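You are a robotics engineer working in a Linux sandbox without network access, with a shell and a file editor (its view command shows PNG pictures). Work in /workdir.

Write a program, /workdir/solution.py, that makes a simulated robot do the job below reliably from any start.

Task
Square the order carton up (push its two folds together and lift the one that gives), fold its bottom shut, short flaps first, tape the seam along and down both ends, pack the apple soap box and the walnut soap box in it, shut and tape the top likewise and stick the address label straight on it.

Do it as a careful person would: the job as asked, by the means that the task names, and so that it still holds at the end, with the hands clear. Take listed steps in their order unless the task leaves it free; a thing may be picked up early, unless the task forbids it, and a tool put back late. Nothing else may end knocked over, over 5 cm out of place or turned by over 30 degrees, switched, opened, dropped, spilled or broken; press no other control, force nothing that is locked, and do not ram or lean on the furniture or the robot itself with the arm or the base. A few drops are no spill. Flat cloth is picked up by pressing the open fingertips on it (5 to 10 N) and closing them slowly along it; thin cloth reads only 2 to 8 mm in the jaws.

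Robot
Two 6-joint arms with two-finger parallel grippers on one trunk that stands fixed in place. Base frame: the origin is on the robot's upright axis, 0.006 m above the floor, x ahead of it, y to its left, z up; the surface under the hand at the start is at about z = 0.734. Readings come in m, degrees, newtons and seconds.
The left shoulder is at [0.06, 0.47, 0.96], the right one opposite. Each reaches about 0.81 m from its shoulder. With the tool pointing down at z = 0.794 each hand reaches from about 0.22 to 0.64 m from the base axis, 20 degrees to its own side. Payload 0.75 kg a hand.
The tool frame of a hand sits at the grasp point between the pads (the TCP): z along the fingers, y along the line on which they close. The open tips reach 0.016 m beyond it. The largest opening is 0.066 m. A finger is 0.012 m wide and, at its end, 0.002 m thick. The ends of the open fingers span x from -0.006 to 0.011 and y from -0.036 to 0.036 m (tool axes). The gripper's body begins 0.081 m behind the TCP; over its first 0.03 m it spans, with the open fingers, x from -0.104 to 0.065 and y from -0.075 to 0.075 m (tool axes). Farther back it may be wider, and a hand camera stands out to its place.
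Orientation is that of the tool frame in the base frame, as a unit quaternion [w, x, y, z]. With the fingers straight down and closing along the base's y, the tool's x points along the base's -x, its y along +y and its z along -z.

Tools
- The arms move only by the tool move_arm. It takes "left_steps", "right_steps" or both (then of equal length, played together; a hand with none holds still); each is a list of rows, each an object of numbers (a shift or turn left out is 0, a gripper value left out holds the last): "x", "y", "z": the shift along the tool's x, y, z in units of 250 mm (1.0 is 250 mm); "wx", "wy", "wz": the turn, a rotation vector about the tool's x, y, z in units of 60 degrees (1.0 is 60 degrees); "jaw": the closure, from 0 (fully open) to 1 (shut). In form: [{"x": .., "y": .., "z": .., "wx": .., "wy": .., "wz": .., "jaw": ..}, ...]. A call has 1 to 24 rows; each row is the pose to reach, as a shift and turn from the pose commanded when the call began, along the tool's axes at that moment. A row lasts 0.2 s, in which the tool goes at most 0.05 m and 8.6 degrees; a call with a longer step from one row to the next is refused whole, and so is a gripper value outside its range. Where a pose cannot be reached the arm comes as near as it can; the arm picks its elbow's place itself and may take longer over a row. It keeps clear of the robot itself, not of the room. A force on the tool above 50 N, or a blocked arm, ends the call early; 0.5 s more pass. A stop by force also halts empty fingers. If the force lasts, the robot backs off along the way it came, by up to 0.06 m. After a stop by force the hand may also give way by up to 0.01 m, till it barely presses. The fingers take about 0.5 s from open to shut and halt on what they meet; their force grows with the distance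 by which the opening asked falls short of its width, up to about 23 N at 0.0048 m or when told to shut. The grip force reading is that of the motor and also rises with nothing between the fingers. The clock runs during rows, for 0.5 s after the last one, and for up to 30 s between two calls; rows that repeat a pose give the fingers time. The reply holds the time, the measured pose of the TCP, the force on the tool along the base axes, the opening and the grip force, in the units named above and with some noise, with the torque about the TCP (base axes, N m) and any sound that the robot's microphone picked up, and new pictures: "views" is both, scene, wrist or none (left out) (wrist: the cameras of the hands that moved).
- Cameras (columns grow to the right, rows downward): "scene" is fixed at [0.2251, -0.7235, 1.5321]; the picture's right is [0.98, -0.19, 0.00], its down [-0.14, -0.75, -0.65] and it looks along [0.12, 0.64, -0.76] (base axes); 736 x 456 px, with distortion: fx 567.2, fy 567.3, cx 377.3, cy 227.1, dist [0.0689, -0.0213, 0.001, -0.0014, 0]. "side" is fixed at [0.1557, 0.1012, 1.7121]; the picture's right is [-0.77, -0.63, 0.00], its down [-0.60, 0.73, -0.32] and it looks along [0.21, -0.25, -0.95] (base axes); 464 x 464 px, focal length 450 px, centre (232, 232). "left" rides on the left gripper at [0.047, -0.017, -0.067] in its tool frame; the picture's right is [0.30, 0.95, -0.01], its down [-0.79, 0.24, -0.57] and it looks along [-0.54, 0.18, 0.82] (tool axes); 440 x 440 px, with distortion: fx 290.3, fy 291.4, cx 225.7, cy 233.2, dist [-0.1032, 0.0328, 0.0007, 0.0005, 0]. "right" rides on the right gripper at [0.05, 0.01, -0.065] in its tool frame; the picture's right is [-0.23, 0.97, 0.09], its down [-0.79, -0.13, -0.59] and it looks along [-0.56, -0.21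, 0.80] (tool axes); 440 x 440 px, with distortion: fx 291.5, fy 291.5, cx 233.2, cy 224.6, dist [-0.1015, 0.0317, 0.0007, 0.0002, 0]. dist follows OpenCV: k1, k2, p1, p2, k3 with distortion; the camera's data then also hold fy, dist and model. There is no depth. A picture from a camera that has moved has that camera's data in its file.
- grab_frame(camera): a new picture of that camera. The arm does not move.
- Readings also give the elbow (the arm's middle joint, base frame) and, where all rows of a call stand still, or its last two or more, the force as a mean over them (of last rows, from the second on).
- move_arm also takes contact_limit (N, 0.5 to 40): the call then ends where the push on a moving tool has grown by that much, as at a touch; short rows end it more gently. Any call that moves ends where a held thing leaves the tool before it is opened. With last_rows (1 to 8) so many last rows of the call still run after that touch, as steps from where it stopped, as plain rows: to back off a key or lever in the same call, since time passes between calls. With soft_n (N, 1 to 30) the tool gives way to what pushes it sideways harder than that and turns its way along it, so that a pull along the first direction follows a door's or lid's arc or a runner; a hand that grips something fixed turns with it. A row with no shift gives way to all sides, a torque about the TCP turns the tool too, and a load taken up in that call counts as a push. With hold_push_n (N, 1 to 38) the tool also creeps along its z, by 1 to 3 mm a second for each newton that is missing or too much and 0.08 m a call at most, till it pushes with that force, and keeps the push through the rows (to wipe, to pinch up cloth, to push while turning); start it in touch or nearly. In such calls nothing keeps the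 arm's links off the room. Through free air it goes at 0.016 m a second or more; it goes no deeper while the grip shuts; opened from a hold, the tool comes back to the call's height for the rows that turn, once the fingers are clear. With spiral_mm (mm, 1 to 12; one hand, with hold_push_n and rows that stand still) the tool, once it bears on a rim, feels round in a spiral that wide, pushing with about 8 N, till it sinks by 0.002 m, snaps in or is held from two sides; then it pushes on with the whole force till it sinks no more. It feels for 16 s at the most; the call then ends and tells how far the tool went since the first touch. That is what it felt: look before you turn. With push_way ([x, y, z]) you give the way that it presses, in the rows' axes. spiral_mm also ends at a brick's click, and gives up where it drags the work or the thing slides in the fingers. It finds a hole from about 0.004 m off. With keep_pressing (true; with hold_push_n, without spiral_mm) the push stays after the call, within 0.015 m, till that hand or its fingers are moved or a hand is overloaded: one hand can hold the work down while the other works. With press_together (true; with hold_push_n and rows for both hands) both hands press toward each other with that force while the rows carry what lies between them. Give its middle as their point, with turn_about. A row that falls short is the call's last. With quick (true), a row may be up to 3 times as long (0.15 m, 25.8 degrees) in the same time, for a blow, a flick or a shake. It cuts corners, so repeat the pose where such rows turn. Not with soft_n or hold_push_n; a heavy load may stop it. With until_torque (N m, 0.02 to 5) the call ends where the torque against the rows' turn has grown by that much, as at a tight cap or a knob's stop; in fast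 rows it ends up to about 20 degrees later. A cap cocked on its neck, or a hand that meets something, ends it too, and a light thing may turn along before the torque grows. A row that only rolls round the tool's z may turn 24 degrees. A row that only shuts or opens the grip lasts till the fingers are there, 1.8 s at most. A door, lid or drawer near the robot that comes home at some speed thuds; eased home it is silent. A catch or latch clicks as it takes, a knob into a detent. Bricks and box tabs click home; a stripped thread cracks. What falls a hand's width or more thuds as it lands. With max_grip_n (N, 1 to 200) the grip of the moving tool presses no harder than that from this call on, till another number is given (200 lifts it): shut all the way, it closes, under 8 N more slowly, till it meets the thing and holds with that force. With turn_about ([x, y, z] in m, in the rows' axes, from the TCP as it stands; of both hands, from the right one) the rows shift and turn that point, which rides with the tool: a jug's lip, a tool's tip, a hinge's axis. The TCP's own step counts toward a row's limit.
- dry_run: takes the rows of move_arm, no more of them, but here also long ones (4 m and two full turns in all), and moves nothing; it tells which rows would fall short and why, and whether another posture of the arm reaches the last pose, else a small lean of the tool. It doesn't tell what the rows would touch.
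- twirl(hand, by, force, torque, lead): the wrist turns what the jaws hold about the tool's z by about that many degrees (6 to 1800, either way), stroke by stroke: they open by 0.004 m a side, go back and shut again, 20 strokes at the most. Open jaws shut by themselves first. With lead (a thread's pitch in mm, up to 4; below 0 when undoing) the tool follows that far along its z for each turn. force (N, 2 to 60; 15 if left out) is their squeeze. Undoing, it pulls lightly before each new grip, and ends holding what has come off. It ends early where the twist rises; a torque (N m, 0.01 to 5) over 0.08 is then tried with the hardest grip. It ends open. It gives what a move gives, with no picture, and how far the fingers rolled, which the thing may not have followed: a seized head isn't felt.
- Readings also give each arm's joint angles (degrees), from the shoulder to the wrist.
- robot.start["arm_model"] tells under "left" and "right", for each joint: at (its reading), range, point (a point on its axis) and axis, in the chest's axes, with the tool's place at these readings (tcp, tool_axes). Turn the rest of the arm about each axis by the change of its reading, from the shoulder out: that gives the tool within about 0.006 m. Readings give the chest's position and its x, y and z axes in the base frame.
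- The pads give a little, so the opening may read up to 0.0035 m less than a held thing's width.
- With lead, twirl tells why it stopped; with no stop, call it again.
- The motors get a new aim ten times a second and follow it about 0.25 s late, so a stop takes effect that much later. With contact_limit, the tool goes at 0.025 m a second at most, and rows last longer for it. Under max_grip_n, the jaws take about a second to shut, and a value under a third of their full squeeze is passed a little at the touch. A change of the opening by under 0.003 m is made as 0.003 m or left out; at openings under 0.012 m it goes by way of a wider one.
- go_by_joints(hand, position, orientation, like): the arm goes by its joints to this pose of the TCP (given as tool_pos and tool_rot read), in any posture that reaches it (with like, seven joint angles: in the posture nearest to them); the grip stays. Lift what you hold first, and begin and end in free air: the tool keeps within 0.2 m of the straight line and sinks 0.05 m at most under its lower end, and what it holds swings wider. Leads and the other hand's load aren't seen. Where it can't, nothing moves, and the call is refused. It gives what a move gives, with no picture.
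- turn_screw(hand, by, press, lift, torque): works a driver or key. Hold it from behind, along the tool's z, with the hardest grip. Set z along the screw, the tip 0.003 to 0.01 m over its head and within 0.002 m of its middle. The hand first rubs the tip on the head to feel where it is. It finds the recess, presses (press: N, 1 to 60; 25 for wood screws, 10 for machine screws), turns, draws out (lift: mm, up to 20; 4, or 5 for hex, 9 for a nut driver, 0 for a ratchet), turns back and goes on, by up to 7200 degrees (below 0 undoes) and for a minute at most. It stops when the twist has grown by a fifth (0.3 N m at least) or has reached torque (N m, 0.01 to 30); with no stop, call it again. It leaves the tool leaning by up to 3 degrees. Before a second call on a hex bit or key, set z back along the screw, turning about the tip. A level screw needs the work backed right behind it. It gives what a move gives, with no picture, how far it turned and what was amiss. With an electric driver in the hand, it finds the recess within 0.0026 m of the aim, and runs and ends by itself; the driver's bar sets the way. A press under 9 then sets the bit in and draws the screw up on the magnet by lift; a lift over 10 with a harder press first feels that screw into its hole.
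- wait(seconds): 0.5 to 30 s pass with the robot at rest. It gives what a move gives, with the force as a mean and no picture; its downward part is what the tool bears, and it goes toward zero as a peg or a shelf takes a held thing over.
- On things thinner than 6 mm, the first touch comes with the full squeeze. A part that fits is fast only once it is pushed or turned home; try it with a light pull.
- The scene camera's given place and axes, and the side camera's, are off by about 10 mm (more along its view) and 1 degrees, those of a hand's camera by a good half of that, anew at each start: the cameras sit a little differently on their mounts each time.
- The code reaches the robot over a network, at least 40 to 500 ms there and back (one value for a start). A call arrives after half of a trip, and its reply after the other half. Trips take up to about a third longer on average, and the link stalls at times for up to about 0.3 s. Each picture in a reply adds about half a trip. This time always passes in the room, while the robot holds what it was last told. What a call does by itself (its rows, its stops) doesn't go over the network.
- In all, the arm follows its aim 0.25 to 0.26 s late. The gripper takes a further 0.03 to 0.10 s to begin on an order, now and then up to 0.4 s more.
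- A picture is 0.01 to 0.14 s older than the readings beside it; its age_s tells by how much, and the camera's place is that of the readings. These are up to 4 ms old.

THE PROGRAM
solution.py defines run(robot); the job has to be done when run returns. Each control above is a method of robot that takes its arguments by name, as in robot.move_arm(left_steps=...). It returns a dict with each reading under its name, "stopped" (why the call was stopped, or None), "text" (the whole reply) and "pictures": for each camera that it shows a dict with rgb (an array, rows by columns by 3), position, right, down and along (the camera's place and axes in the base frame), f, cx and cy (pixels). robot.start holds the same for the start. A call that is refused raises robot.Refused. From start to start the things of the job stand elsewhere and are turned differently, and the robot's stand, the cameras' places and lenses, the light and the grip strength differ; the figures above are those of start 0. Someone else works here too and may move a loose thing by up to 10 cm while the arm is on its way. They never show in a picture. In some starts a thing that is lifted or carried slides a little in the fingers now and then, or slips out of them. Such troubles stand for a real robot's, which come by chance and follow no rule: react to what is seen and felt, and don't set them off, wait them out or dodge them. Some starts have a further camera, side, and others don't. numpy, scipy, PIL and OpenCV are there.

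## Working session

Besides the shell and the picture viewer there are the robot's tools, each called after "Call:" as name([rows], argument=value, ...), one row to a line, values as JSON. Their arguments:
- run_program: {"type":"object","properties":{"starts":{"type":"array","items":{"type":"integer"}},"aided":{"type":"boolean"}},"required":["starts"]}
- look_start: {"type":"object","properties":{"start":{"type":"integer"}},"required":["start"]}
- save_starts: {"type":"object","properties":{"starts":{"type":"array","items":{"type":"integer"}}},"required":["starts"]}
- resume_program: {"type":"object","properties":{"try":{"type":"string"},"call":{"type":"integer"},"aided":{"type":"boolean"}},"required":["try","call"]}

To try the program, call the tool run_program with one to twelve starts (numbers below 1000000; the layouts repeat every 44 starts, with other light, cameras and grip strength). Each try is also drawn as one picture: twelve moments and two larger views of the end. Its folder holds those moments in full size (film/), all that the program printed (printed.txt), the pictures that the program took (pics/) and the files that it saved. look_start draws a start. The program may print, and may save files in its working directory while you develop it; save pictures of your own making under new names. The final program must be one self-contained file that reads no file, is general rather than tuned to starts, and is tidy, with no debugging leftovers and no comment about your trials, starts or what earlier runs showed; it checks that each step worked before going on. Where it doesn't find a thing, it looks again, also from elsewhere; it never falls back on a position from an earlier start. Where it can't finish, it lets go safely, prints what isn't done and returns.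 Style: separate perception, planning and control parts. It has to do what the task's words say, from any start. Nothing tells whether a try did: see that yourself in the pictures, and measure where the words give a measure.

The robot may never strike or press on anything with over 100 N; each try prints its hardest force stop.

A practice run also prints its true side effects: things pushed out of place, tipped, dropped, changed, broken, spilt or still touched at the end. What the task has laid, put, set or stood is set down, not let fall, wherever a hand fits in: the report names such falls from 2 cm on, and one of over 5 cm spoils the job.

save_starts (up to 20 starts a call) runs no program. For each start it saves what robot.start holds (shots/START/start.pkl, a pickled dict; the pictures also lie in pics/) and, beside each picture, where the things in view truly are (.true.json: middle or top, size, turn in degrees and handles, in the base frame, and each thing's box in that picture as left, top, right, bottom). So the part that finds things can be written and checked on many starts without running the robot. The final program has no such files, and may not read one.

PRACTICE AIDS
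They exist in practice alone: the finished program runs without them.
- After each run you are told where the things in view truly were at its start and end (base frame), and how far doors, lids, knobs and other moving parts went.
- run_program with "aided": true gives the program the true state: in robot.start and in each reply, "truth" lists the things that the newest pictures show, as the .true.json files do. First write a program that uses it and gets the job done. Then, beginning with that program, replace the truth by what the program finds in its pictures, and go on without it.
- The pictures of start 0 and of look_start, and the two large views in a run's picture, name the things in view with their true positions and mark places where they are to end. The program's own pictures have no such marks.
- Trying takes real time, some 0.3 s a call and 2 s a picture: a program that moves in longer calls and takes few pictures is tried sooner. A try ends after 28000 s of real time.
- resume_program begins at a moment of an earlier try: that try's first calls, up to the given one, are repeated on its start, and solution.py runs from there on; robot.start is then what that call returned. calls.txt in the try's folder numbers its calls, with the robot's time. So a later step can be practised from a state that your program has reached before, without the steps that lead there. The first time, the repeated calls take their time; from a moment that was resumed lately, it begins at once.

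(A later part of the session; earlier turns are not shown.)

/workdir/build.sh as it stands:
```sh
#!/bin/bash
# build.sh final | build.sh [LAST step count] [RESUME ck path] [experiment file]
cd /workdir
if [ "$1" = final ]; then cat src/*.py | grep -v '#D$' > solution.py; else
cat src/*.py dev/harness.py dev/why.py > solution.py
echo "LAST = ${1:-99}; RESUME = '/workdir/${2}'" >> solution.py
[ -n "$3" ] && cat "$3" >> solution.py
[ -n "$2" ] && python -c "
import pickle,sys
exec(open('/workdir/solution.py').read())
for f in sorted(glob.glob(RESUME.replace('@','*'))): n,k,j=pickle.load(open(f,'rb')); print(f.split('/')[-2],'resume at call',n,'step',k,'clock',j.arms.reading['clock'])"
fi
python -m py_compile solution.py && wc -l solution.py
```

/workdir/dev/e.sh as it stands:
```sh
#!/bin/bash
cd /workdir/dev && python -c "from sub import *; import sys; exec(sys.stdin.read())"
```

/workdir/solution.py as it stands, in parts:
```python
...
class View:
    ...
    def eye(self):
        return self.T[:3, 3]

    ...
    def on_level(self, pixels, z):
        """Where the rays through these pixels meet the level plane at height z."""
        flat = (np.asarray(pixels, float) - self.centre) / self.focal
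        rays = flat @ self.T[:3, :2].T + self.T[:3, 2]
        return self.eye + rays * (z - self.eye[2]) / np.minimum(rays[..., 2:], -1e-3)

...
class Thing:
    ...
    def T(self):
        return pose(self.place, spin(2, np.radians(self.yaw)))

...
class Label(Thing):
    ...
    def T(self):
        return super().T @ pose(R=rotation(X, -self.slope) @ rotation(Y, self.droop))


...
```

Call:
run_program(starts=[132,133,144,158,161,163,164,170,171], aided=true)

```text
start 132: the program ran to its end; ended at 1501 s after 820 calls; force stops 0; side effects: none; picture: runs/110_start132/film.png
truly, at the start (base frame, m): order carton middle [0.43, -0.149, 0.736], turned -96.0 degrees; apple soap box middle [0.237, 0.041, 0.749], turned -89.0 degrees; order carton inside top [0.386, -0.144, 0.813], turned -96.0 degrees; walnut soap box middle [0.324, 0.032, 0.749], turned -99.0 degrees; address label middle [0.444, 0.044, 0.81], turned -102.0 degrees; label feeder middle [0.47, 0.039, 0.772], turned -102.0 degrees; order carton back bottom flap middle [0.325, -0.288, 0.745], turned to 0.0 degrees (shut 90.0, open 0.0); order carton back wall middle [0.413, -0.298, 0.745], turned to 178.0 degrees (shut 90.0, open 0.0); order carton front bottom flap middle [0.342, -0.139, 0.736], turned to 0.0 degrees (shut 90.0, open 0.0); order carton right bottom flap middle [0.325, -0.323, 0.739], turned to -0.0 degrees (shut 90.0, open 0.0); order carton left bottom flap middle [0.349, -0.105, 0.743], turned to 0.0 degrees (shut 90.0, open 0.0); order carton right wall middle [0.409, -0.333, 0.739], turned to 2.0 degrees (shut 90.0, open 0.0); order carton left wall middle [0.434, -0.114, 0.743], turned to 2.0 degrees (shut 90.0, open 0.0); order carton back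 top flap middle [0.501, -0.308, 0.745], turned to 0.0 degrees (shut 90.0, open 0.0); order carton right top flap middle [0.493, -0.343, 0.739], turned to -0.0 degrees (shut 90.0, open 0.0); order carton front top flap middle [0.518, -0.159, 0.736], turned to 0.0 degrees (shut 90.0, open 0.0)
truly, at the end (base frame, m): order carton middle [0.423, -0.082, 0.787], turned -40.0 degrees; address label middle [0.374, -0.137, 0.839], turned -131.0 degrees; red tape gun middle [0.316, -0.579, 0.763], turned -54.0 degrees; order carton back wall middle [0.329, -0.203, 0.787], turned to 92.5 degrees (shut 90.0, open 0.0); order carton back top flap middle [0.354, -0.174, 0.837], turned to 90.4 degrees (shut 90.0, open 0.0); order carton right top flap middle [0.432, -0.191, 0.831], turned to 93.1 degrees (shut 90.0, open 0.0)
truly, parts that move: order carton back bottom flap turns from 90 (shut) to 0 (open) degrees: 0 at the start, 0 to 90.4 on the way, 90.1 at the end; order carton back wall turns from 90 (shut) to 0 (open) degrees: 178 at the start, 45 to 178 on the way, 92.5 at the end; order carton front bottom flap turns from 90 (shut) to 0 (open) degrees: 0 at the start, -0.7 to 90.4 on the way, 90 at the end; order carton right bottom flap turns from 90 (shut) to 0 (open) degrees: -0 at the start, -0 to 156.1 on the way, 89.8 at the end; order carton left bottom flap turns from 90 (shut) to 0 (open) degrees: 0 at the start, -1.4 to 155.5 on the way, 89.9 at the end; order carton right wall turns from 90 (shut) to 0 (open) degrees: 2 at the start, 2 to 135 on the way, 87.5 at the end; order carton left wall turns from 90 (shut) to 0 (open) degrees: 2 at the start, 2 to 135 on the way, 87.5 at the end; order carton back top flap turns from 90 (shut) to 0 (open) degrees: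 0 at the start, -0.5 to 90.5 on the way, 90.4 at the end
clock 1501 calls 820 cpu 246 MB 312

start 133: the program ran to its end; ended at 1361 s after 656 calls; force stops 0; side effects: none; picture: runs/110_start133/film.png
truly, at the start (base frame, m): order carton middle [0.388, -0.271, 0.732], turned -81.0 degrees; apple soap box middle [0.37, -0.017, 0.745], turned 113.0 degrees; order carton inside top [0.344, -0.278, 0.809], turned -81.0 degrees; walnut soap box middle [0.532, 0.147, 0.745], turned -14.0 degrees; address label middle [0.585, -0.018, 0.805], turned -75.0 degrees; order carton back wall middle [0.411, -0.419, 0.741], turned to 178.0 degrees (shut 90.0, open 0.0); order carton left wall middle [0.383, -0.237, 0.739], turned to 2.0 degrees (shut 90.0, open 0.0); order carton back top flap middle [0.499, -0.406, 0.741], turned to 0.0 degrees (shut 90.0, open 0.0); order carton front top flap middle [0.476, -0.258, 0.732], turned to 0.0 degrees (shut 90.0, open 0.0); order carton back bottom flap middle [0.323, -0.433, 0.741], turned to 0.0 degrees (shut 90.0, open 0.0); order carton right wall middle [0.416, -0.454, 0.735], turned to 2.0 degrees (shut 90.0, open 0.0); order carton left top flap middle [0.467, -0.224, 0.739], turned to 0.0 degrees (shut 90.0, open 0.0); order carton front bottom flap middle [0.301, -0.285, 0.732], turned to 0.0 degrees (shut 90.0, open 0.0); order carton left bottom flap middle [0.299, -0.249, 0.739], turned to 0.0 degrees (shut 90.0, open 0.0); label feeder middle [0.61, -0.011, 0.768], turned -75.0 degrees; red tape gun middle [0.517, -0.638, 0.759], turned 29.0 degrees
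truly, at the end (base frame, m): order carton middle [0.436, -0.064, 0.783], turned -40.0 degrees; address label middle [0.385, -0.123, 0.835], turned -132.0 degrees; red tape gun middle [0.53, -0.64, 0.759], turned 28.0 degrees; order carton back wall middle [0.342, -0.185, 0.783], turned to 92.5 degrees (shut 90.0, open 0.0); order carton back top flap middle [0.367, -0.156, 0.833], turned to 90.2 degrees (shut 90.0, open 0.0)
truly, parts that move: order carton back wall turns from 90 (shut) to 0 (open) degrees: 178 at the start, 45 to 178 on the way, 92.5 at the end; order carton left wall turns from 90 (shut) to 0 (open) degrees: 2 at the start, 2 to 135 on the way, 87.5 at the end; order carton back top flap turns from 90 (shut) to 0 (open) degrees: 0 at the start, -0.4 to 90.5 on the way, 90.2 at the end; order carton front top flap turns from 90 (shut) to 0 (open) degrees: 0 at the start, -0.7 to 90.4 on the way, 90.3 at the end; order carton back bottom flap turns from 90 (shut) to 0 (open) degrees: 0 at the start, 0 to 90.5 on the way, 90 at the end; order carton right wall turns from 90 (shut) to 0 (open) degrees: 2 at the start, 2 to 135 on the way, 87.5 at the end; order carton left top flap turns from 90 (shut) to 0 (open) degrees: 0 at the start, 0 to 155.2 on the way, 92.9 at the end; order carton front bottom flap turns from 90 (shut) to 0 (open) degrees: 0 at the start, 0 to 90.4 on the way, 90 at the end
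clock 1361 calls 656 cpu 125 MB 309

start 144: the program ran to its end; ended at 1353 s after 720 calls; force stops 0; side effects: none; picture: runs/110_start144/film.png
truly, at the start (base frame, m): order carton middle [0.419, -0.273, 0.732], turned -76.0 degrees; apple soap box middle [0.407, 0.004, 0.745], turned 90.0 degrees; order carton inside top [0.376, -0.283, 0.808], turned -76.0 degrees; walnut soap box middle [0.506, 0.127, 0.745], turned -142.0 degrees; address label middle [0.602, 0.031, 0.805], turned -81.0 degrees; order carton left wall middle [0.411, -0.238, 0.738], turned to 2.0 degrees (shut 90.0, open 0.0); order carton left bottom flap middle [0.328, -0.259, 0.738], turned to 0.0 degrees (shut 90.0, open 0.0); order carton front bottom flap middle [0.333, -0.294, 0.732], turned to 0.0 degrees (shut 90.0, open 0.0); order carton left top flap middle [0.493, -0.218, 0.738], turned to 0.0 degrees (shut 90.0, open 0.0); order carton front top flap middle [0.505, -0.251, 0.732], turned to 0.0 degrees (shut 90.0, open 0.0); order carton back wall middle [0.455, -0.418, 0.741], turned to 178.0 degrees (shut 90.0, open 0.0); label feeder middle [0.628, 0.035, 0.767], turned -81.0 degrees; order carton back bottom flap middle [0.369, -0.439, 0.741], turned to 0.0 degrees (shut 90.0, open 0.0); order carton back top flap middle [0.541, -0.397, 0.741], turned to 0.0 degrees (shut 90.0, open 0.0); order carton right wall middle [0.464, -0.452, 0.734], turned to 2.0 degrees (shut 90.0, open 0.0); order carton right bottom flap middle [0.381, -0.473, 0.734], turned to -0.0 degrees (shut 90.0, open 0.0)
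truly, at the end (base frame, m): order carton middle [0.466, -0.036, 0.782], turned -41.0 degrees; address label middle [0.411, -0.089, 0.835], turned -133.0 degrees; red tape gun middle [0.434, -0.603, 0.759], turned -28.0 degrees
truly, parts that move: order carton left wall turns from 90 (shut) to 0 (open) degrees: 2 at the start, 2 to 135 on the way, 88.8 at the end; order carton left bottom flap turns from 90 (shut) to 0 (open) degrees: 0 at the start, 0 to 155.7 on the way, 89.9 at the end; order carton front bottom flap turns from 90 (shut) to 0 (open) degrees: 0 at the start, -0.1 to 90.7 on the way, 90.2 at the end; order carton left top flap turns from 90 (shut) to 0 (open) degrees: 0 at the start, 0 to 155.8 on the way, 96.3 at the end; order carton front top flap turns from 90 (shut) to 0 (open) degrees: 0 at the start, 0 to 90.7 on the way, 90.6 at the end; order carton back wall turns from 90 (shut) to 0 (open) degrees: 178 at the start, 45 to 178 on the way, 91.2 at the end; order carton back bottom flap turns from 90 (shut) to 0 (open) degrees: 0 at the start, -0.2 to 90.6 on the way, 90 at the end; order carton back top flap turns from 90 (shut) to 0 (open) degrees: 0 at the start, -0.7 to 90.9 on the way, 90.7 at the end
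clock 1353 calls 720 cpu 151 MB 308

start 158: the program ran to its end; ended at 1298 s after 716 calls; force stops 0; side effects: none; picture: runs/110_start158/film.png
truly, at the start (base frame, m): order carton middle [0.421, -0.078, 0.751], turned -80.0 degrees; apple soap box middle [0.409, 0.185, 0.764], turned -74.0 degrees; order carton inside top [0.377, -0.086, 0.828], turned -80.0 degrees; walnut soap box middle [0.319, 0.166, 0.764], turned 166.0 degrees; address label middle [0.549, 0.148, 0.824], turned -81.0 degrees; order carton left bottom flap middle [0.332, -0.058, 0.757], turned to 0.0 degrees (shut 90.0, open 0.0); order carton front bottom flap middle [0.334, -0.094, 0.751], turned to 0.0 degrees (shut 90.0, open 0.0); order carton left wall middle [0.415, -0.044, 0.757], turned to 2.0 degrees (shut 90.0, open 0.0); order carton back bottom flap middle [0.36, -0.241, 0.76], turned to 0.0 degrees (shut 90.0, open 0.0); order carton back wall middle [0.447, -0.226, 0.76], turned to 178.0 degrees (shut 90.0, open 0.0); order carton left top flap middle [0.499, -0.029, 0.757], turned to 0.0 degrees (shut 90.0, open 0.0); order carton front top flap middle [0.509, -0.063, 0.751], turned to 0.0 degrees (shut 90.0, open 0.0); order carton back top flap middle [0.535, -0.21, 0.76], turned to 0.0 degrees (shut 90.0, open 0.0); label feeder middle [0.574, 0.152, 0.787], turned -81.0 degrees; red tape gun middle [0.422, -0.454, 0.778], turned 58.0 degrees
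truly, at the end (base frame, m): order carton middle [0.466, -0.042, 0.801], turned -41.0 degrees; address label middle [0.416, -0.097, 0.854], turned -131.0 degrees; red tape gun middle [0.421, -0.45, 0.778], turned 57.0 degrees
truly, parts that move: order carton left bottom flap turns from 90 (shut) to 0 (open) degrees: 0 at the start, 0 to 156.4 on the way, 89.8 at the end; order carton front bottom flap turns from 90 (shut) to 0 (open) degrees: 0 at the start, -0.1 to 90.5 on the way, 90.1 at the end; order carton left wall turns from 90 (shut) to 0 (open) degrees: 2 at the start, 2 to 135 on the way, 87.5 at the end; order carton back bottom flap turns from 90 (shut) to 0 (open) degrees: 0 at the start, -0.2 to 90.4 on the way, 90.1 at the end; order carton back wall turns from 90 (shut) to 0 (open) degrees: 178 at the start, 45 to 178 on the way, 92.5 at the end; order carton left top flap turns from 90 (shut) to 0 (open) degrees: 0 at the start, 0 to 155.4 on the way, 92.6 at the end; order carton front top flap turns from 90 (shut) to 0 (open) degrees: 0 at the start, -0.1 to 90.4 on the way, 90.4 at the end; order carton back top flap turns from 90 (shut) to 0 (open) degrees: 0 at the start, -1.8 to 90.5 on the way, 90.4 at the end
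clock 1298 calls 716 cpu 145 MB 321

start 161: the program ran to its end; ended at 1362 s after 730 calls; force stops 0; side effects: none; picture: runs/110_start161/film.png
truly, at the start (base frame, m): order carton middle [0.502, -0.176, 0.746], turned -120.0 degrees; apple soap box middle [0.395, 0.217, 0.759], turned -17.0 degrees; order carton inside top [0.464, -0.153, 0.822], turned -120.0 degrees; walnut soap box middle [0.392, 0.091, 0.759], turned 3.0 degrees; address label middle [0.536, 0.128, 0.819], turned -85.0 degrees; order carton back bottom flap middle [0.35, -0.261, 0.755], turned to 0.0 degrees (shut 90.0, open 0.0); order carton front bottom flap middle [0.426, -0.131, 0.746], turned to 0.0 degrees (shut 90.0, open 0.0); order carton left bottom flap middle [0.447, -0.103, 0.752], turned to 0.0 degrees (shut 90.0, open 0.0); order carton right bottom flap middle [0.336, -0.293, 0.748], turned to -0.0 degrees (shut 90.0, open 0.0); order carton back wall middle [0.427, -0.305, 0.755], turned to 178.0 degrees (shut 90.0, open 0.0); order carton left wall middle [0.52, -0.145, 0.752], turned to 2.0 degrees (shut 90.0, open 0.0); order carton right wall middle [0.41, -0.336, 0.748], turned to 2.0 degrees (shut 90.0, open 0.0); order carton back top flap middle [0.504, -0.35, 0.755], turned to 0.0 degrees (shut 90.0, open 0.0); order carton front top flap middle [0.579, -0.22, 0.746], turned to 0.0 degrees (shut 90.0, open 0.0); order carton left top flap middle [0.593, -0.188, 0.752], turned to 0.0 degrees (shut 90.0, open 0.0); label feeder middle [0.561, 0.13, 0.781], turned -85.0 degrees
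truly, at the end (base frame, m): order carton middle [0.471, -0.035, 0.796], turned -41.0 degrees; address label middle [0.418, -0.091, 0.849], turned -131.0 degrees
truly, parts that move: order carton back bottom flap turns from 90 (shut) to 0 (open) degrees: 0 at the start, 0 to 90.4 on the way, 90.1 at the end; order carton front bottom flap turns from 90 (shut) to 0 (open) degrees: 0 at the start, 0 to 90.4 on the way, 90.1 at the end; order carton left bottom flap turns from 90 (shut) to 0 (open) degrees: 0 at the start, 0 to 155.4 on the way, 89.9 at the end; order carton right bottom flap turns from 90 (shut) to 0 (open) degrees: -0 at the start, -0 to 156.1 on the way, 89.8 at the end; order carton back wall turns from 90 (shut) to 0 (open) degrees: 178 at the start, 45 to 178 on the way, 91.9 at the end; order carton left wall turns from 90 (shut) to 0 (open) degrees: 2 at the start, 2 to 135 on the way, 88.1 at the end; order carton right wall turns from 90 (shut) to 0 (open) degrees: 2 at the start, 2 to 135 on the way, 88.1 at the end; order carton back top flap turns from 90 (shut) to 0 (open) degrees: 0 at the start, -0.3 to 90.5 on the way, 90.4 at the end
step 5 Trouble('stopped in row 18 (right hand): the held thing left the tool; the commanded pose is now the
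clock 1362 calls 730 cpu 154 MB 321

start 163: the program ran to its end; ended at 1299 s after 754 calls; force stops 0; side effects: none; picture: runs/110_start163/film.png
truly, at the start (base frame, m): order carton middle [0.44, -0.243, 0.74], turned -76.0 degrees; apple soap box middle [0.512, -0.03, 0.753], turned -91.0 degrees; order carton inside top [0.397, -0.254, 0.817], turned -76.0 degrees; walnut soap box middle [0.416, 0.011, 0.753], turned 173.0 degrees; address label middle [0.504, 0.138, 0.814], turned -67.0 degrees; order carton left bottom flap middle [0.349, -0.23, 0.747], turned to 0.0 degrees (shut 90.0, open 0.0); order carton front bottom flap middle [0.354, -0.265, 0.74], turned to 0.0 degrees (shut 90.0, open 0.0); order carton left wall middle [0.432, -0.209, 0.747], turned to 2.0 degrees (shut 90.0, open 0.0); order carton back bottom flap middle [0.391, -0.41, 0.749], turned to 0.0 degrees (shut 90.0, open 0.0); order carton left top flap middle [0.514, -0.188, 0.747], turned to 0.0 degrees (shut 90.0, open 0.0); order carton front top flap middle [0.527, -0.221, 0.74], turned to 0.0 degrees (shut 90.0, open 0.0); order carton back wall middle [0.478, -0.388, 0.749], turned to 178.0 degrees (shut 90.0, open 0.0); order carton right bottom flap middle [0.404, -0.443, 0.743], turned to -0.0 degrees (shut 90.0, open 0.0); order carton right wall middle [0.486, -0.422, 0.743], turned to 2.0 degrees (shut 90.0, open 0.0); order carton back top flap middle [0.564, -0.366, 0.749], turned to 0.0 degrees (shut 90.0, open 0.0); order carton right top flap middle [0.569, -0.401, 0.743], turned to -0.0 degrees (shut 90.0, open 0.0)
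truly, at the end (base frame, m): order carton middle [0.453, -0.05, 0.791], turned -39.0 degrees; address label middle [0.404, -0.111, 0.843], turned -130.0 degrees; red tape gun middle [0.515, -0.617, 0.767], turned 51.0 degrees
truly, parts that move: order carton left bottom flap turns from 90 (shut) to 0 (open) degrees: 0 at the start, -0.1 to 155.9 on the way, 89.9 at the end; order carton front bottom flap turns from 90 (shut) to 0 (open) degrees: 0 at the start, 0 to 90.4 on the way, 90.1 at the end; order carton left wall turns from 90 (shut) to 0 (open) degrees: 2 at the start, 2 to 135 on the way, 87.4 at the end; order carton back bottom flap turns from 90 (shut) to 0 (open) degrees: 0 at the start, 0 to 90.4 on the way, 90.1 at the end; order carton left top flap turns from 90 (shut) to 0 (open) degrees: 0 at the start, 0 to 155.6 on the way, 92.5 at the end; order carton front top flap turns from 90 (shut) to 0 (open) degrees: 0 at the start, -0.3 to 90.4 on the way, 90.4 at the end; order carton back wall turns from 90 (shut) to 0 (open) degrees: 178 at the start, 45 to 178 on the way, 92.6 at the end; order carton right bottom flap turns from 90 (shut) to 0 (open) degrees: -0 at the start, -0 to 155.9 on the way, 89.7 at the end
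step 5 Trouble('stopped in row 23 (right hand): the held thing left the tool; the commanded pose is now the
step 10 Trouble('no way to take the gun')
clock 1299 calls 754 cpu 150 MB 310

start 164: the program ran to its end; ended at 1627 s after 706 calls; force stops 0; side effects: none; picture: runs/110_start164/film.png
truly, at the start (base frame, m): order carton middle [0.339, -0.109, 0.739], turned -74.0 degrees; apple soap box middle [0.267, 0.215, 0.752], turned 17.0 degrees; order carton inside top [0.297, -0.121, 0.816], turned -74.0 degrees; walnut soap box middle [0.315, 0.056, 0.752], turned -66.0 degrees; address label middle [0.404, 0.227, 0.812], turned -60.0 degrees; order carton front top flap middle [0.425, -0.085, 0.739], turned to 0.0 degrees (shut 90.0, open 0.0); order carton left wall middle [0.33, -0.075, 0.745], turned to 2.0 degrees (shut 90.0, open 0.0); order carton left top flap middle [0.412, -0.052, 0.745], turned to 0.0 degrees (shut 90.0, open 0.0); order carton back wall middle [0.381, -0.253, 0.748], turned to 178.0 degrees (shut 90.0, open 0.0); order carton back top flap middle [0.466, -0.229, 0.748], turned to 0.0 degrees (shut 90.0, open 0.0); label feeder middle [0.427, 0.241, 0.775], turned -60.0 degrees; order carton front bottom flap middle [0.254, -0.133, 0.739], turned to 0.0 degrees (shut 90.0, open 0.0); order carton left bottom flap middle [0.248, -0.099, 0.745], turned to 0.0 degrees (shut 90.0, open 0.0); order carton back bottom flap middle [0.295, -0.278, 0.748], turned to 0.0 degrees (shut 90.0, open 0.0)
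truly, at the end (base frame, m): order carton middle [0.462, -0.035, 0.789], turned -39.0 degrees; address label middle [0.412, -0.094, 0.842], turned -130.0 degrees; red tape gun middle [0.476, -0.548, 0.766], turned 2.0 degrees; label feeder middle [0.427, 0.241, 0.775], turned -60.0 degrees
truly, parts that move: order carton front top flap turns from 90 (shut) to 0 (open) degrees: 0 at the start, -0.3 to 90.5 on the way, 90.4 at the end; order carton left wall turns from 90 (shut) to 0 (open) degrees: 2 at the start, 2 to 135 on the way, 87.7 at the end; order carton left top flap turns from 90 (shut) to 0 (open) degrees: 0 at the start, 0 to 156 on the way, 93.6 at the end; order carton back wall turns from 90 (shut) to 0 (open) degrees: 178 at the start, 45 to 178 on the way, 92.3 at the end; order carton back top flap turns from 90 (shut) to 0 (open) degrees: 0 at the start, -1.6 to 90.6 on the way, 90.4 at the end; order carton front bottom flap turns from 90 (shut) to 0 (open) degrees: 0 at the start, 0 to 90.5 on the way, 90.1 at the end; order carton left bottom flap turns from 90 (shut) to 0 (open) degrees: 0 at the start, 0 to 155.7 on the way, 89.9 at the end; order carton back bottom flap turns from 90 (shut) to 0 (open) degrees: 0 at the start, 0 to 90.5 on the way, 90.1 at the end
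clock 1626 calls 706 cpu 239 MB 305

start 170: the program ran to its end; ended at 1323 s after 693 calls; force stops 0; side effects: none; picture: runs/110_start170/film.png
truly, at the start (base frame, m): order carton middle [0.424, -0.113, 0.749], turned -72.0 degrees; apple soap box middle [0.468, 0.195, 0.763], turned 90.0 degrees; order carton inside top [0.381, -0.127, 0.826], turned -72.0 degrees; walnut soap box middle [0.422, 0.086, 0.763], turned 150.0 degrees; address label middle [0.584, 0.19, 0.823], turned -104.0 degrees; order carton left bottom flap middle [0.332, -0.107, 0.756], turned to 0.0 degrees (shut 90.0, open 0.0); order carton front bottom flap middle [0.339, -0.141, 0.749], turned to 0.0 degrees (shut 90.0, open 0.0); order carton left wall middle [0.413, -0.08, 0.756], turned to 2.0 degrees (shut 90.0, open 0.0); order carton left top flap middle [0.493, -0.053, 0.756], turned to 0.0 degrees (shut 90.0, open 0.0); order carton back bottom flap middle [0.387, -0.284, 0.758], turned to 0.0 degrees (shut 90.0, open 0.0); order carton front top flap middle [0.508, -0.085, 0.749], turned to 0.0 degrees (shut 90.0, open 0.0); order carton back wall middle [0.471, -0.256, 0.758], turned to 178.0 degrees (shut 90.0, open 0.0); order carton right bottom flap middle [0.401, -0.316, 0.752], turned to -0.0 degrees (shut 90.0, open 0.0); order carton right wall middle [0.482, -0.289, 0.752], turned to 2.0 degrees (shut 90.0, open 0.0); order carton back top flap middle [0.555, -0.228, 0.758], turned to 0.0 degrees (shut 90.0, open 0.0); label feeder middle [0.61, 0.184, 0.785], turned -104.0 degrees
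truly, at the end (base frame, m): order carton middle [0.462, -0.041, 0.8], turned -38.0 degrees; address label middle [0.412, -0.101, 0.852], turned -130.0 degrees
truly, parts that move: order carton left bottom flap turns from 90 (shut) to 0 (open) degrees: 0 at the start, 0 to 156 on the way, 89.9 at the end; order carton front bottom flap turns from 90 (shut) to 0 (open) degrees: 0 at the start, 0 to 90.4 on the way, 90.2 at the end; order carton left wall turns from 90 (shut) to 0 (open) degrees: 2 at the start, 2 to 135 on the way, 87.5 at the end; order carton left top flap turns from 90 (shut) to 0 (open) degrees: 0 at the start, 0 to 156.5 on the way, 93.3 at the end; order carton back bottom flap turns from 90 (shut) to 0 (open) degrees: 0 at the start, 0 to 90.5 on the way, 90.2 at the end; order carton front top flap turns from 90 (shut) to 0 (open) degrees: 0 at the start, -2.3 to 90.4 on the way, 90.4 at the end; order carton back wall turns from 90 (shut) to 0 (open) degrees: 178 at the start, 45 to 178 on the way, 92.5 at the end; order carton right bottom flap turns from 90 (shut) to 0 (open) degrees: -0 at the start, -0 to 155.9 on the way, 89.8 at the end
clock 1323 calls 693 cpu 143 MB 328

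start 171: the program ran to its end; ended at 1340 s after 738 calls; force stops 0; side effects: none; picture: runs/110_start171/film.png
truly, at the start (base frame, m): order carton middle [0.439, -0.172, 0.749], turned -74.0 degrees; apple soap box middle [0.378, 0.035, 0.762], turned -166.0 degrees; order carton inside top [0.396, -0.185, 0.825], turned -74.0 degrees; walnut soap box middle [0.439, 0.233, 0.762], turned -179.0 degrees; address label middle [0.57, 0.098, 0.822], turned -89.0 degrees; order carton left bottom flap middle [0.347, -0.163, 0.755], turned to 0.0 degrees (shut 90.0, open 0.0); order carton front bottom flap middle [0.353, -0.197, 0.749], turned to 0.0 degrees (shut 90.0, open 0.0); order carton left wall middle [0.429, -0.138, 0.755], turned to 2.0 degrees (shut 90.0, open 0.0); order carton back bottom flap middle [0.396, -0.341, 0.758], turned to 0.0 degrees (shut 90.0, open 0.0); order carton left top flap middle [0.51, -0.114, 0.755], turned to 0.0 degrees (shut 90.0, open 0.0); order carton back wall middle [0.481, -0.316, 0.758], turned to 178.0 degrees (shut 90.0, open 0.0); order carton front top flap middle [0.524, -0.147, 0.749], turned to 0.0 degrees (shut 90.0, open 0.0); order carton right bottom flap middle [0.41, -0.374, 0.751], turned to -0.0 degrees (shut 90.0, open 0.0); order carton right wall middle [0.491, -0.35, 0.751], turned to 2.0 degrees (shut 90.0, open 0.0); order carton back top flap middle [0.566, -0.291, 0.758], turned to 0.0 degrees (shut 90.0, open 0.0); label feeder middle [0.596, 0.098, 0.784], turned -89.0 degrees
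truly, at the end (base frame, m): order carton middle [0.466, -0.042, 0.799], turned -39.0 degrees; address label middle [0.412, -0.099, 0.851], turned -129.0 degrees; red tape gun middle [0.479, -0.544, 0.776], turned 27.0 degrees
truly, parts that move: order carton left bottom flap turns from 90 (shut) to 0 (open) degrees: 0 at the start, 0 to 155.7 on the way, 89.7 at the end; order carton front bottom flap turns from 90 (shut) to 0 (open) degrees: 0 at the start, -1.2 to 90.9 on the way, 90.2 at the end; order carton left wall turns from 90 (shut) to 0 (open) degrees: 2 at the start, 2 to 134.3 on the way, 89.4 at the end; order carton back bottom flap turns from 90 (shut) to 0 (open) degrees: 0 at the start, -1.1 to 90.7 on the way, 90 at the end; order carton left top flap turns from 90 (shut) to 0 (open) degrees: 0 at the start, 0 to 156.3 on the way, 96.7 at the end; order carton back wall turns from 90 (shut) to 0 (open) degrees: 178 at the start, 45.7 to 178 on the way, 90.6 at the end; order carton front top flap turns from 90 (shut) to 0 (open) degrees: 0 at the start, 0 to 90.8 on the way, 90.7 at the end; order carton right bottom flap turns from 90 (shut) to 0 (open) degrees: -0 at the start, -0 to 156 on the way, 89.7 at the end
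clock 1340 calls 738 cpu 146 MB 314
```

```bash
cd /workdir; grep -h "wider" runs/110_start*/dbg.txt | awk '{printf "%s ",$5}'; echo; for s in 161 163; do grep -B6 -A14 "! stopped" runs/110_start$s/dbg.txt | grep -v "see \(apple\|walnut\|feeder\|carton\)" | cut -c1-230; echo; done; grep -B3 -A14 "no way to take" runs/110_start163/dbg.txt | grep -v "see \(apple\|walnut\|feeder\|carton\)"| cut -c1-200
```

```text
-0.002 -0.001 -0.001 0.002 -0.001 0.001 0.001 0.001 0.002 
323 608s !  rip
329 622s !  rip, rip, rip
330 632s   roller 3 [144. -15.   1.] behind -0.001 pull 1.2
331 632s !  rip, rip
331 636s   roller 4 [130. -50.   4.] behind 0.004 pull 1.2
332 636s !  snap
339 656s ! stopped in row 18 (right hand): the held thing left the tool; the commanded pose is now the measured one 
339 661s TROUBLE Trouble('stopped in row 18 (right hand): the held thing left the tool; the commanded pose is now the measured one') ['shut', 'let_go', 'put_back', 'approach', 'go', 'travel', 'follow', 'send']
341 661s   >>  fbf=90 ftf=2 rbf=93 ('order ca', [0.342, -0.155, 0.87], -41.0, 90)
356 672s   see gun {'x': 0.57, 'y': -0.542, 'yaw': -27.4, 'table': 0.742} agr [(0.08, 146), (0.16, 180)] res 0.42 err [-9. 35. -2.] -24.4
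356 672s   see gun {'x': 0.569, 'y': -0.577, 'yaw': -2.8, 'table': 0.742} agr [(0.87, 59), (0.78, 180)] res 1.00 err [-10.   0.  -2.] 0.2
356 672s astray []
356 672s CK 5r1
358 682s   tape left [ 0.05  -0.147 -0.419]
362 692s   tape right [ 0.052 -0.152 -0.425]
364 698s CK 6
364 698s ===== 6 turn the carton over

312 566s   >>  Kbf=90 fbf=90 lbf=93 lw=87 rbf=92 ('order ca', [0.363, -0.158, 0.865], -38.0, 90)
319 577s !  rip, rip, rip, rip
320 587s   roller 3 [140. -15.   1.] behind -0.001 pull 1.2
321 587s !  rip, rip
321 591s   roller 4 [130. -49.   4.] behind 0.005 pull 1.2
322 591s !  snap
329 611s ! stopped in row 23 (right hand): the held thing left the tool; the commanded pose is now the measured one 
329 617s TROUBLE Trouble('stopped in row 23 (right hand): the held thing left the tool; the commanded pose is now the measured one') ['shut', 'let_go', 'put_back', 'approach', 'go', 'travel', 'follow', 'send']
331 617s   >>  fbf=90 rbf=92 ('order ca', [0.365, -0.157, 0.865], -37.0, 90)
345 624s   see gun {'x': 0.564, 'y': -0.51, 'yaw': 91.2, 'table': 0.738} agr [(0.05, 159), (0.06, 161)] res 0.00
345 624s   see gun {'x': 0.639, 'y': -0.548, 'yaw': 79.1, 'table': 0.738} agr [(0.61, 147), (0.59, 148)] res 1.00
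345 624s astray ['gun']
345 624s CK 5r1
347 634s   tape left [ 0.039 -0.121 -0.983]
351 644s   tape right [ 0.068 -0.085 -0.578]
353 650s CK 6
353 650s ===== 6 turn the carton over

562 955s   >>  Kbf=90 Ktf=52 fbf=90 ftf=52 ltf=93 lw=87 rbf=90 rtf=92 ('order ca', [0.462, -0.04, 0.791], -39.0, 90)
564 962s CK long10
564 962s WHY take the gun [('r reach p0', 5), ('r j1 p0', 1)]
564 962s TROUBLE Trouble('no way to take the gun') ['shut', 'take', 'reach', 'choose', 'choose']
566 962s   >>  Ktf=52 fbf=90 ftf=52 ltf=93 lw=87 rtf=92 ('order ca', [0.462, -0.04, 0.791], -39.0, 90)
575 968s   see gun {'x': 0.636, 'y': -0.549, 'yaw': 75.4, 'table': 0.738} agr [(0.8, 146), (0.73, 146)] res 1.00
575 968s move the gun {'hand': 'right', 'side': 1, 'lean': 0, 'tilt': 0, 'height': 0.002} 1.822
579 975s   see gun {'x': 0.637, 'y': -0.549, 'yaw': 74.7, 'table': 0.738} agr [(0.78, 34), (0.74, 117), (0.77, 94)] res 1.00 err [ 0.  1. -0.] -0.3
589 987s    r [ 0.618 -0.604  0.77 ] err [-2. -3. -0.] 0deg F [9.3, -2.2, 2.7] gap 0.022
594 990s   see gun {'x': 0.614, 'y': -0.551, 'yaw': 75.1, 'table': 0.738} agr [(0.78, 33), (0.76, 119), (0.77, 86)] res 1.00 err [ 1.  1. -0.] -0.9
594 990s astray []
596 996s CK 10r1
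596 996s CK long10
596 996s take the gun {'lean': 42, 'turn': -7} 1.272
600 1000s   see gun {'x': 0.614, 'y': -0.552, 'yaw': 75.3, 'table': 0.738} agr [(0.57, 49), (0.7, 111), (0.85, 116)] res 0.95 err [ 1.  0. -0.] -0.7
619 1032s held -0.041 0.029 45.446 -0.017 [array([  0.63, 105.  ]), array([ 0.66, 77.  ]), array([0., 0.])] 0.773
```

View /workdir/runs/110_start163/film.png

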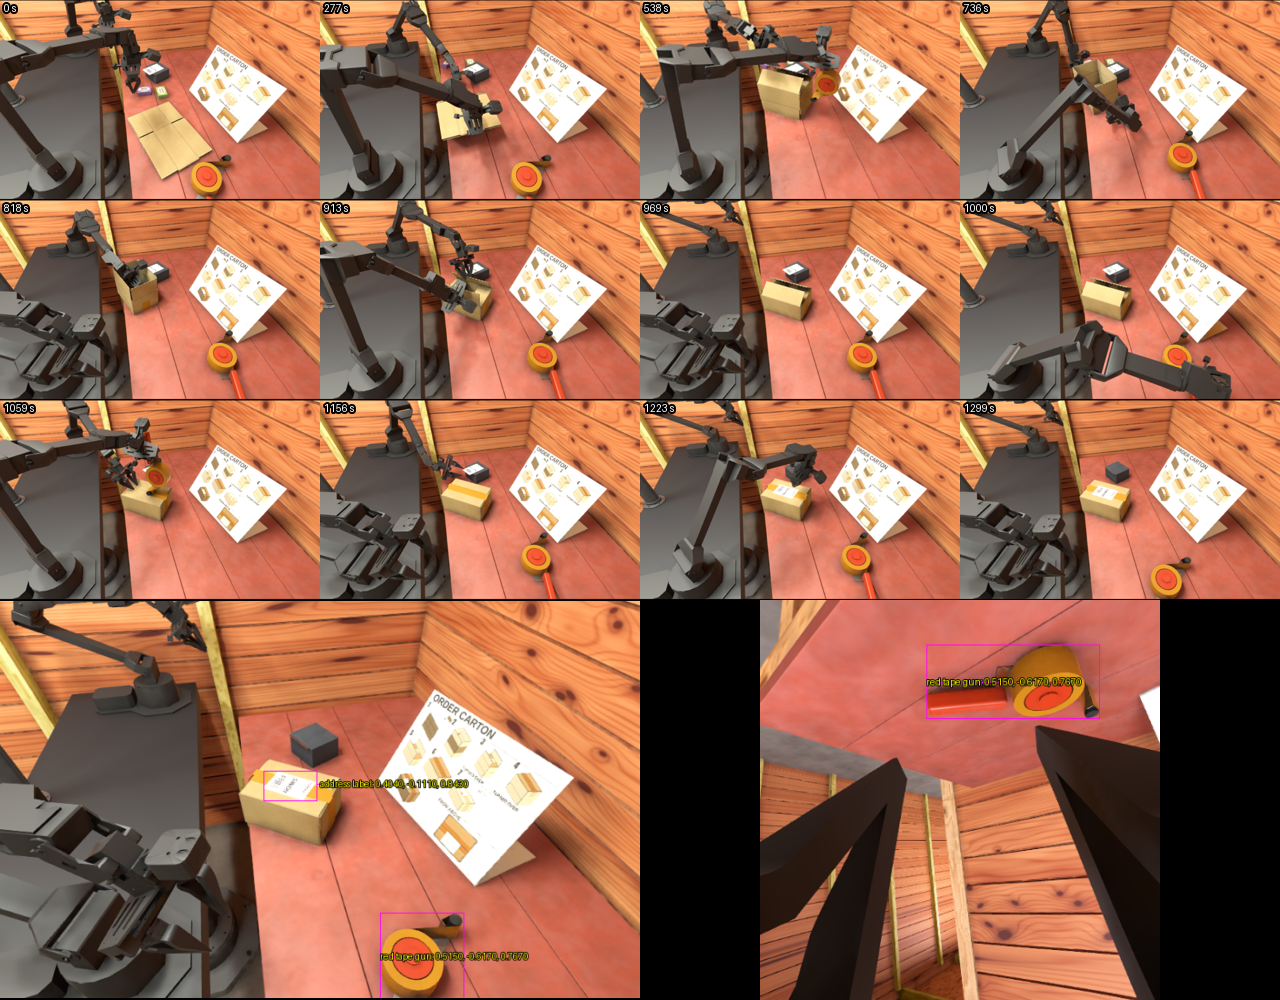

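```bash
cd /workdir && ./build.sh final && sed -n 1,32p solution.py && cat src/90_run.py && python - <<'EOF'
import ast,re,builtins,collections
src=open('/workdir/solution.py').read(); t=ast.parse(src)
words=collections.Counter(re.findall(r'[A-Za-z_]\w*',src))
defs=set()
for n in ast.walk(t):
    if isinstance(n,(ast.FunctionDef,ast.ClassDef)): defs.add(n.name)
    elif isinstance(n,ast.Name) and isinstance(n.ctx,ast.Store): defs.add(n.id)
    elif isinstance(n,ast.arg): defs.add(n.arg)
    elif isinstance(n,ast.alias): defs.add((n.asname or n.name).split('.')[0])
print('unused:',[d for d in defs if words[d]==1])
print('undefined:',{n.id for n in ast.walk(t) if isinstance(n,ast.Name) and n.id not in defs and not hasattr(builtins,n.id)})
print('long lines:',sorted(((len(l),i+1) for i,l in enumerate(src.split('\n'))),reverse=True)[:8])
EOF
grep -n -i -E "truth|open\(|imwrite|pickle|debug|trial|\brun [0-9]|start [0-9]|TODO|print\(" solution.py
```

```text
2698 solution.py
import copy
import re
from contextlib import suppress
from functools import lru_cache, partial
from itertools import islice, product
from types import SimpleNamespace

import cv2
import numpy as np
from scipy import ndimage
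from scipy.optimize import least_squares
from scipy.sparse.csgraph import shortest_path
from scipy.spatial.transform import Rotation

# ======================================================================================
# Geometry
# ======================================================================================

X, Y, UP = np.eye(3)


class Trouble(Exception):
    """A step could not be planned, or did not come out as it should."""


def unit(v):
    v = np.asarray(v, float)
    return v / np.linalg.norm(v, axis=-1, keepdims=True)


def level(v):
    return unit(np.asarray(v, float) * [1, 1, 0])


def run(robot):
    job = Job(robot)

    def succeeds(*actions):
        try:
            for action in actions:
                action()
        except Exception as trouble:  # whatever has gone wrong, the hands must end up clear
            D(traceback.format_exc())  #D
            print("Trouble:", trouble)
            return False
        return True

    for k, (_, step) in enumerate(job.steps()):
        if not succeeds(step) and not any(succeeds(job.recover, step) for _ in range(5)):
            succeeds(job.let_go) or succeeds(job.withdraw)
            print("Not done:", "; ".join(words for words, _ in job.steps()[k:]))
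            return
    print("The carton is packed, taped and labelled.")
unused: ['on_level', '__add__']
undefined: set()
long lines: [(152, 2051), (151, 2544), (149, 2502), (147, 2584), (147, 1533), (147, 1316), (145, 2229), (145, 1391)]
1810:    def in_the_open(soap):
2689:            print("Trouble:", trouble)
2696:            print("Not done:", "; ".join(words for words, _ in job.steps()[k:]))
2698:    print("The carton is packed, taped and labelled.")
```

```bash
cd /workdir && grep -n -B2 -A7 "def on_level" src/*.py; grep -n "on_level" dev/*.py | head -5; grep -n "def rays\|\.rays(" src/*.py; awk 'length>140{print FILENAME": "FNR": "$0}' src/*.py | grep -v '#D$'
```

```text
src/30_vision.py-96-        return self.pixels((points - self.eye) @ self.T[:3, :3])
src/30_vision.py-97-
src/30_vision.py:98:    def on_level(self, pixels, z):
src/30_vision.py-99-        """Where the rays through these pixels meet the level plane at height z."""
src/30_vision.py-100-        flat = (np.asarray(pixels, float) - self.centre) / self.focal
src/30_vision.py-101-        rays = flat @ self.T[:3, :2].T + self.T[:3, 2]
src/30_vision.py-102-        return self.eye + rays * (z - self.eye[2]) / np.minimum(rays[..., 2:], -1e-3)
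src/30_vision.py-103-
src/30_vision.py-104-    def index(self, pixels):
src/30_vision.py-105-        whole = np.clip(pixels + 0.5, 0, self.size - 1).astype(int)
dev/cal2.py:15:            r=((apply(inverse(C),v.on_level(d['m'],O.points[:,2:]))-P.points)*out_).sum(1); R.append(np.where(d['w']>.3,r,np.nan))
src/50_perception.py: 87:                key=lambda thing: evidence(thing, views) * (0.2 + resemblance(thing, views)) * (1.1 if apart(thing, expected) < 0.005 else 1))
src/50_perception.py: 101:     corners = [thing.corner] if thing.taped or thing.below else np.arange(2, 125, 11.0) if wide else np.maximum(thing.corner + spread(12, 6), 2)
src/50_perception.py: 222:             return Outline.joined([thing.outline() for thing in now]), sum((thing.solids() for thing in now), Boxes()), self.true_poses(views)
src/50_perception.py: 258: FINGER_EDGES = Outline.joined([Outline.line(*np.multiply(ends, (1, side, 1)) / 1000, count, (-UP, -UP)) for side in (1, -1) for *ends, count in (
src/50_perception.py: 279:     edges, patches = (view.eye + (points - view.eye) @ cameras[:, :3, :3] @ view.T[:3, :3].T for points in (shown.points, thing.patches()[::2]))
src/65_skills.py: 34:     motion.to(twisted @ grasp, work=thing.solids().at(twisted), step=0.012).then().by(height * UP, gap=0, force=pull, step=0.012, carry=True)
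src/65_skills.py: 41: MOVING_SOAP = dict(MOVING_SOAP_PLAINLY, hand=HANDS, lean=(0, 20, 35, 50, -25), tilt=(0, 10, -10, -20), turn=(0, 15, -15), along=(0, 0.022, -0.022))
src/65_skills.py: 116:     motion = Motion(HANDS, **key(carton.corner, 0, 0.015, 0.05), cost=10 * abs(along) + 0.03 * abs(lean - 39) + 0.015 * swing + softness(carton))
src/66_skills2.py: 59:     return shoving(soap, spot=0.018 * UP - unit(way) @ soap.T[:3, :3] * (np.array(soap.size) / 2 + 0.006), way=way, gap=0, room=0.007, **how)
src/66_skills2.py: 89:             R = rotation(np.cross(UP, crease) * np.sign(crease @ Y) * -Arm(hand).sign, sideways) @ axes(leaning(-inward, lean), roll * inward)
src/66_skills2.py: 110:            **{(flap,): dict(make=folding, flaps=[(flap,)], styles=list(product((1, -1), (15, 30, 40), (0, 15, 30, 40)))) for flap in range(4)}}
src/66_skills2.py: 123:     motion = Motion("left", shifted(touch, (0.03 if aside else 0.075) * UP), 0.034 if aside else OPEN, carton.folded().solids(), cost=0.005 * lean)
src/66_skills2.py: 125:         motion.to(shifted(touch, 0.058 * cos(angle) * UP), 2 * (WIDTH / 2 - 0.058 * sin(angle)), -10 * UP * (angle > 50), step=0.008, rows=3)
src/68_places.py: 18:     goals = [carton.changed(x=x, y=y, yaw=yaw) for x, y, yaw in product(np.arange(0.3, 0.5, 0.02), np.arange(-0.26, 0.05, 0.02), (-87, -78))]
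src/68_places.py: 22:     costs += [3 * apart(goal, carton) + 0.5 * softness(goal) + 200 * max(0.07 - planner.on_table(goal.walls()[:, :3, 3]), 0) for goal in goals]
src/70_control.py: 151:                     for hand, at, push, opening in zip(motion.hands, poses, force + part * (key.force - force), gap + part * (key.gap - gap)):
src/70_control.py: 162:         return Motion(hands, *([now(hand) for hand in hands] for now in (self.target, self.gap.get)), force=[self.force[hand] for hand in hands], **how)
src/80_job.py: 146:             motion = self.planner.choose(f"put the {name} back", alternatives(laying, thing=close_to(thing), hand=[hand], grip=[grip]), margin=0)
src/85_steps.py: 106:                 self.arms.play(self.arms.here(HANDS).to(force=0, rows=3).by(np.outer([-0.02, 0.02], carton.T[:3, 0]), step=0.007).by(0.05 * UP))
src/85_steps.py: 194:             views = [self.look_at("left", apply(held.T, Gun.roll), (0.25, 0.34), 0.15, unit(-ahead - 0.75 * held.T[:3, 2] - 0.7 * UP))] + self.look()
src/85_steps.py: 195:             found = max((refine(other, views, (9, 6, 4, 2, 1.3, 1), y=0.005, aside=0.003) for other in turned(held.moved((0, 0), 14), 21, 7)),
src/85_steps.py: 238:                 before, wanted, now = (apply(T @ inverse(self.held.grip), Gun.roller) for T in (keys[-2].T[0], keys[-1].T[0], self.arms.pose("right")))
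src/85_steps.py: 280:         seen = any(shows_tape(wall, self.look_at(hand, apply(wall, 0.02 * UP), (0.16, 0.3), 0.25, unit(wall[:3, 1] - 0.8 * UP))) for _ in range(3))
src/85_steps.py: 361:         press = self.planner.choose("hold the label down", alternatives(carton=[carton], hand=["right"], spots=[spots], **PRESSING), ["carton"])
```

```bash
cd /workdir && dev/e.sh <<'EOF'
sub(30,'''    def on_level(self, pixels, z):
        """Where the rays through these pixels meet the level plane at height z."""
        flat = (np.asarray(pixels, float) - self.centre) / self.focal
        rays = flat @ self.T[:3, :2].T + self.T[:3, 2]
        return self.eye + rays * (z - self.eye[2]) / np.minimum(rays[..., 2:], -1e-3)

''','')
EOF
./build.sh final && cp solution.py /tmp/before.py && python - <<'EOF'
import glob
for f in glob.glob('/workdir/src/*.py'):
    out=[]
    for l in open(f).read().split('\n'):
        if len(l)>140 and not l.endswith('#D'):
            stack=[];c=[];q=False
            for i,ch in enumerate(l):
                if ch=='"': q=not q
                if q: continue
                if ch in '([{': stack.append(i)
                elif ch in ')]}' and stack: stack.pop()
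                elif ch==' ' and stack and i<=138 and stack[-1]+len(l)-i<=138:
                    k=0 if l[i:i+5]==' for ' else 1 if l[i-1]==',' else None
                    if k is not None: c.append((len(stack),k,-i,stack[-1]))
            if c and min(c)[0]<=2:
                _,_,i,s=min(c); a,b=l[:-i],' '*(s+1)+l[-i+1:]; print(a);print(b); out+=[a,b]; continue
            print('KEPT',l)
        out.append(l)
    open(f,'w').write('\n'.join(out))
EOF
```

```text
2692 solution.py
                    for hand, at, push, opening in zip(motion.hands, poses, force + part * (key.force - force),
                                                       gap + part * (key.gap - gap)):
        return Motion(hands, *([now(hand) for hand in hands] for now in (self.target, self.gap.get)),
                      force=[self.force[hand] for hand in hands], **how)
            motion = self.planner.choose(f"put the {name} back", alternatives(laying, thing=close_to(thing), hand=[hand], grip=[grip]),
                                         margin=0)
    motion.to(twisted @ grasp, work=thing.solids().at(twisted), step=0.012).then().by(height * UP, gap=0, force=pull, step=0.012,
                                                                                      carry=True)
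MOVING_SOAP = dict(MOVING_SOAP_PLAINLY, hand=HANDS, lean=(0, 20, 35, 50, -25), tilt=(0, 10, -10, -20), turn=(0, 15, -15),
                   along=(0, 0.022, -0.022))
    motion = Motion(HANDS, **key(carton.corner, 0, 0.015, 0.05),
                    cost=10 * abs(along) + 0.03 * abs(lean - 39) + 0.015 * swing + softness(carton))
    return shoving(soap, spot=0.018 * UP - unit(way) @ soap.T[:3, :3] * (np.array(soap.size) / 2 + 0.006), way=way, gap=0, room=0.007,
                   **how)
            R = rotation(np.cross(UP, crease) * np.sign(crease @ Y) * -Arm(hand).sign, sideways) @ axes(leaning(-inward, lean),
                                                                                                        roll * inward)
           **{(flap,): dict(make=folding, flaps=[(flap,)], styles=list(product((1, -1), (15, 30, 40), (0, 15, 30, 40))))
              for flap in range(4)}}
    motion = Motion("left", shifted(touch, (0.03 if aside else 0.075) * UP), 0.034 if aside else OPEN, carton.folded().solids(),
                    cost=0.005 * lean)
        motion.to(shifted(touch, 0.058 * cos(angle) * UP), 2 * (WIDTH / 2 - 0.058 * sin(angle)), -10 * UP * (angle > 50), step=0.008,
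                  rows=3)
               key=lambda thing: evidence(thing,
                                          views) * (0.2 + resemblance(thing, views)) * (1.1 if apart(thing, expected) < 0.005 else 1))
    corners = [thing.corner] if thing.taped or thing.below else np.arange(2, 125,
                                                                          11.0) if wide else np.maximum(thing.corner + spread(12, 6), 2)
            return Outline.joined([thing.outline() for thing in now]), sum((thing.solids() for thing in now),
                                                                           Boxes()), self.true_poses(views)
FINGER_EDGES = Outline.joined([Outline.line(*np.multiply(ends, (1, side, 1)) / 1000, count, (-UP, -UP)) for side in (1, -1)
                               for *ends, count in (
    edges, patches = (view.eye + (points - view.eye) @ cameras[:, :3, :3] @ view.T[:3, :3].T
                      for points in (shown.points, thing.patches()[::2]))
                self.arms.play(self.arms.here(HANDS).to(force=0, rows=3).by(np.outer([-0.02, 0.02], carton.T[:3, 0]),
                                                                            step=0.007).by(0.05 * UP))
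            views = [self.look_at("left", apply(held.T, Gun.roll), (0.25, 0.34), 0.15,
                                  unit(-ahead - 0.75 * held.T[:3, 2] - 0.7 * UP))] + self.look()
            found = max((refine(other, views, (9, 6, 4, 2, 1.3, 1), y=0.005, aside=0.003)
                         for other in turned(held.moved((0, 0), 14), 21, 7)),
                before, wanted, now = (apply(T @ inverse(self.held.grip), Gun.roller)
                                       for T in (keys[-2].T[0], keys[-1].T[0], self.arms.pose("right")))
        seen = any(shows_tape(wall, self.look_at(hand, apply(wall, 0.02 * UP), (0.16, 0.3), 0.25, unit(wall[:3, 1] - 0.8 * UP)))
                   for _ in range(3))
        press = self.planner.choose("hold the label down", alternatives(carton=[carton], hand=["right"], spots=[spots], **PRESSING),
                                    ["carton"])
    goals = [carton.changed(x=x, y=y, yaw=yaw)
             for x, y, yaw in product(np.arange(0.3, 0.5, 0.02), np.arange(-0.26, 0.05, 0.02), (-87, -78))]
    costs += [3 * apart(goal, carton) + 0.5 * softness(goal) + 200 * max(0.07 - planner.on_table(goal.walls()[:, :3, 3]), 0)
              for goal in goals]
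```

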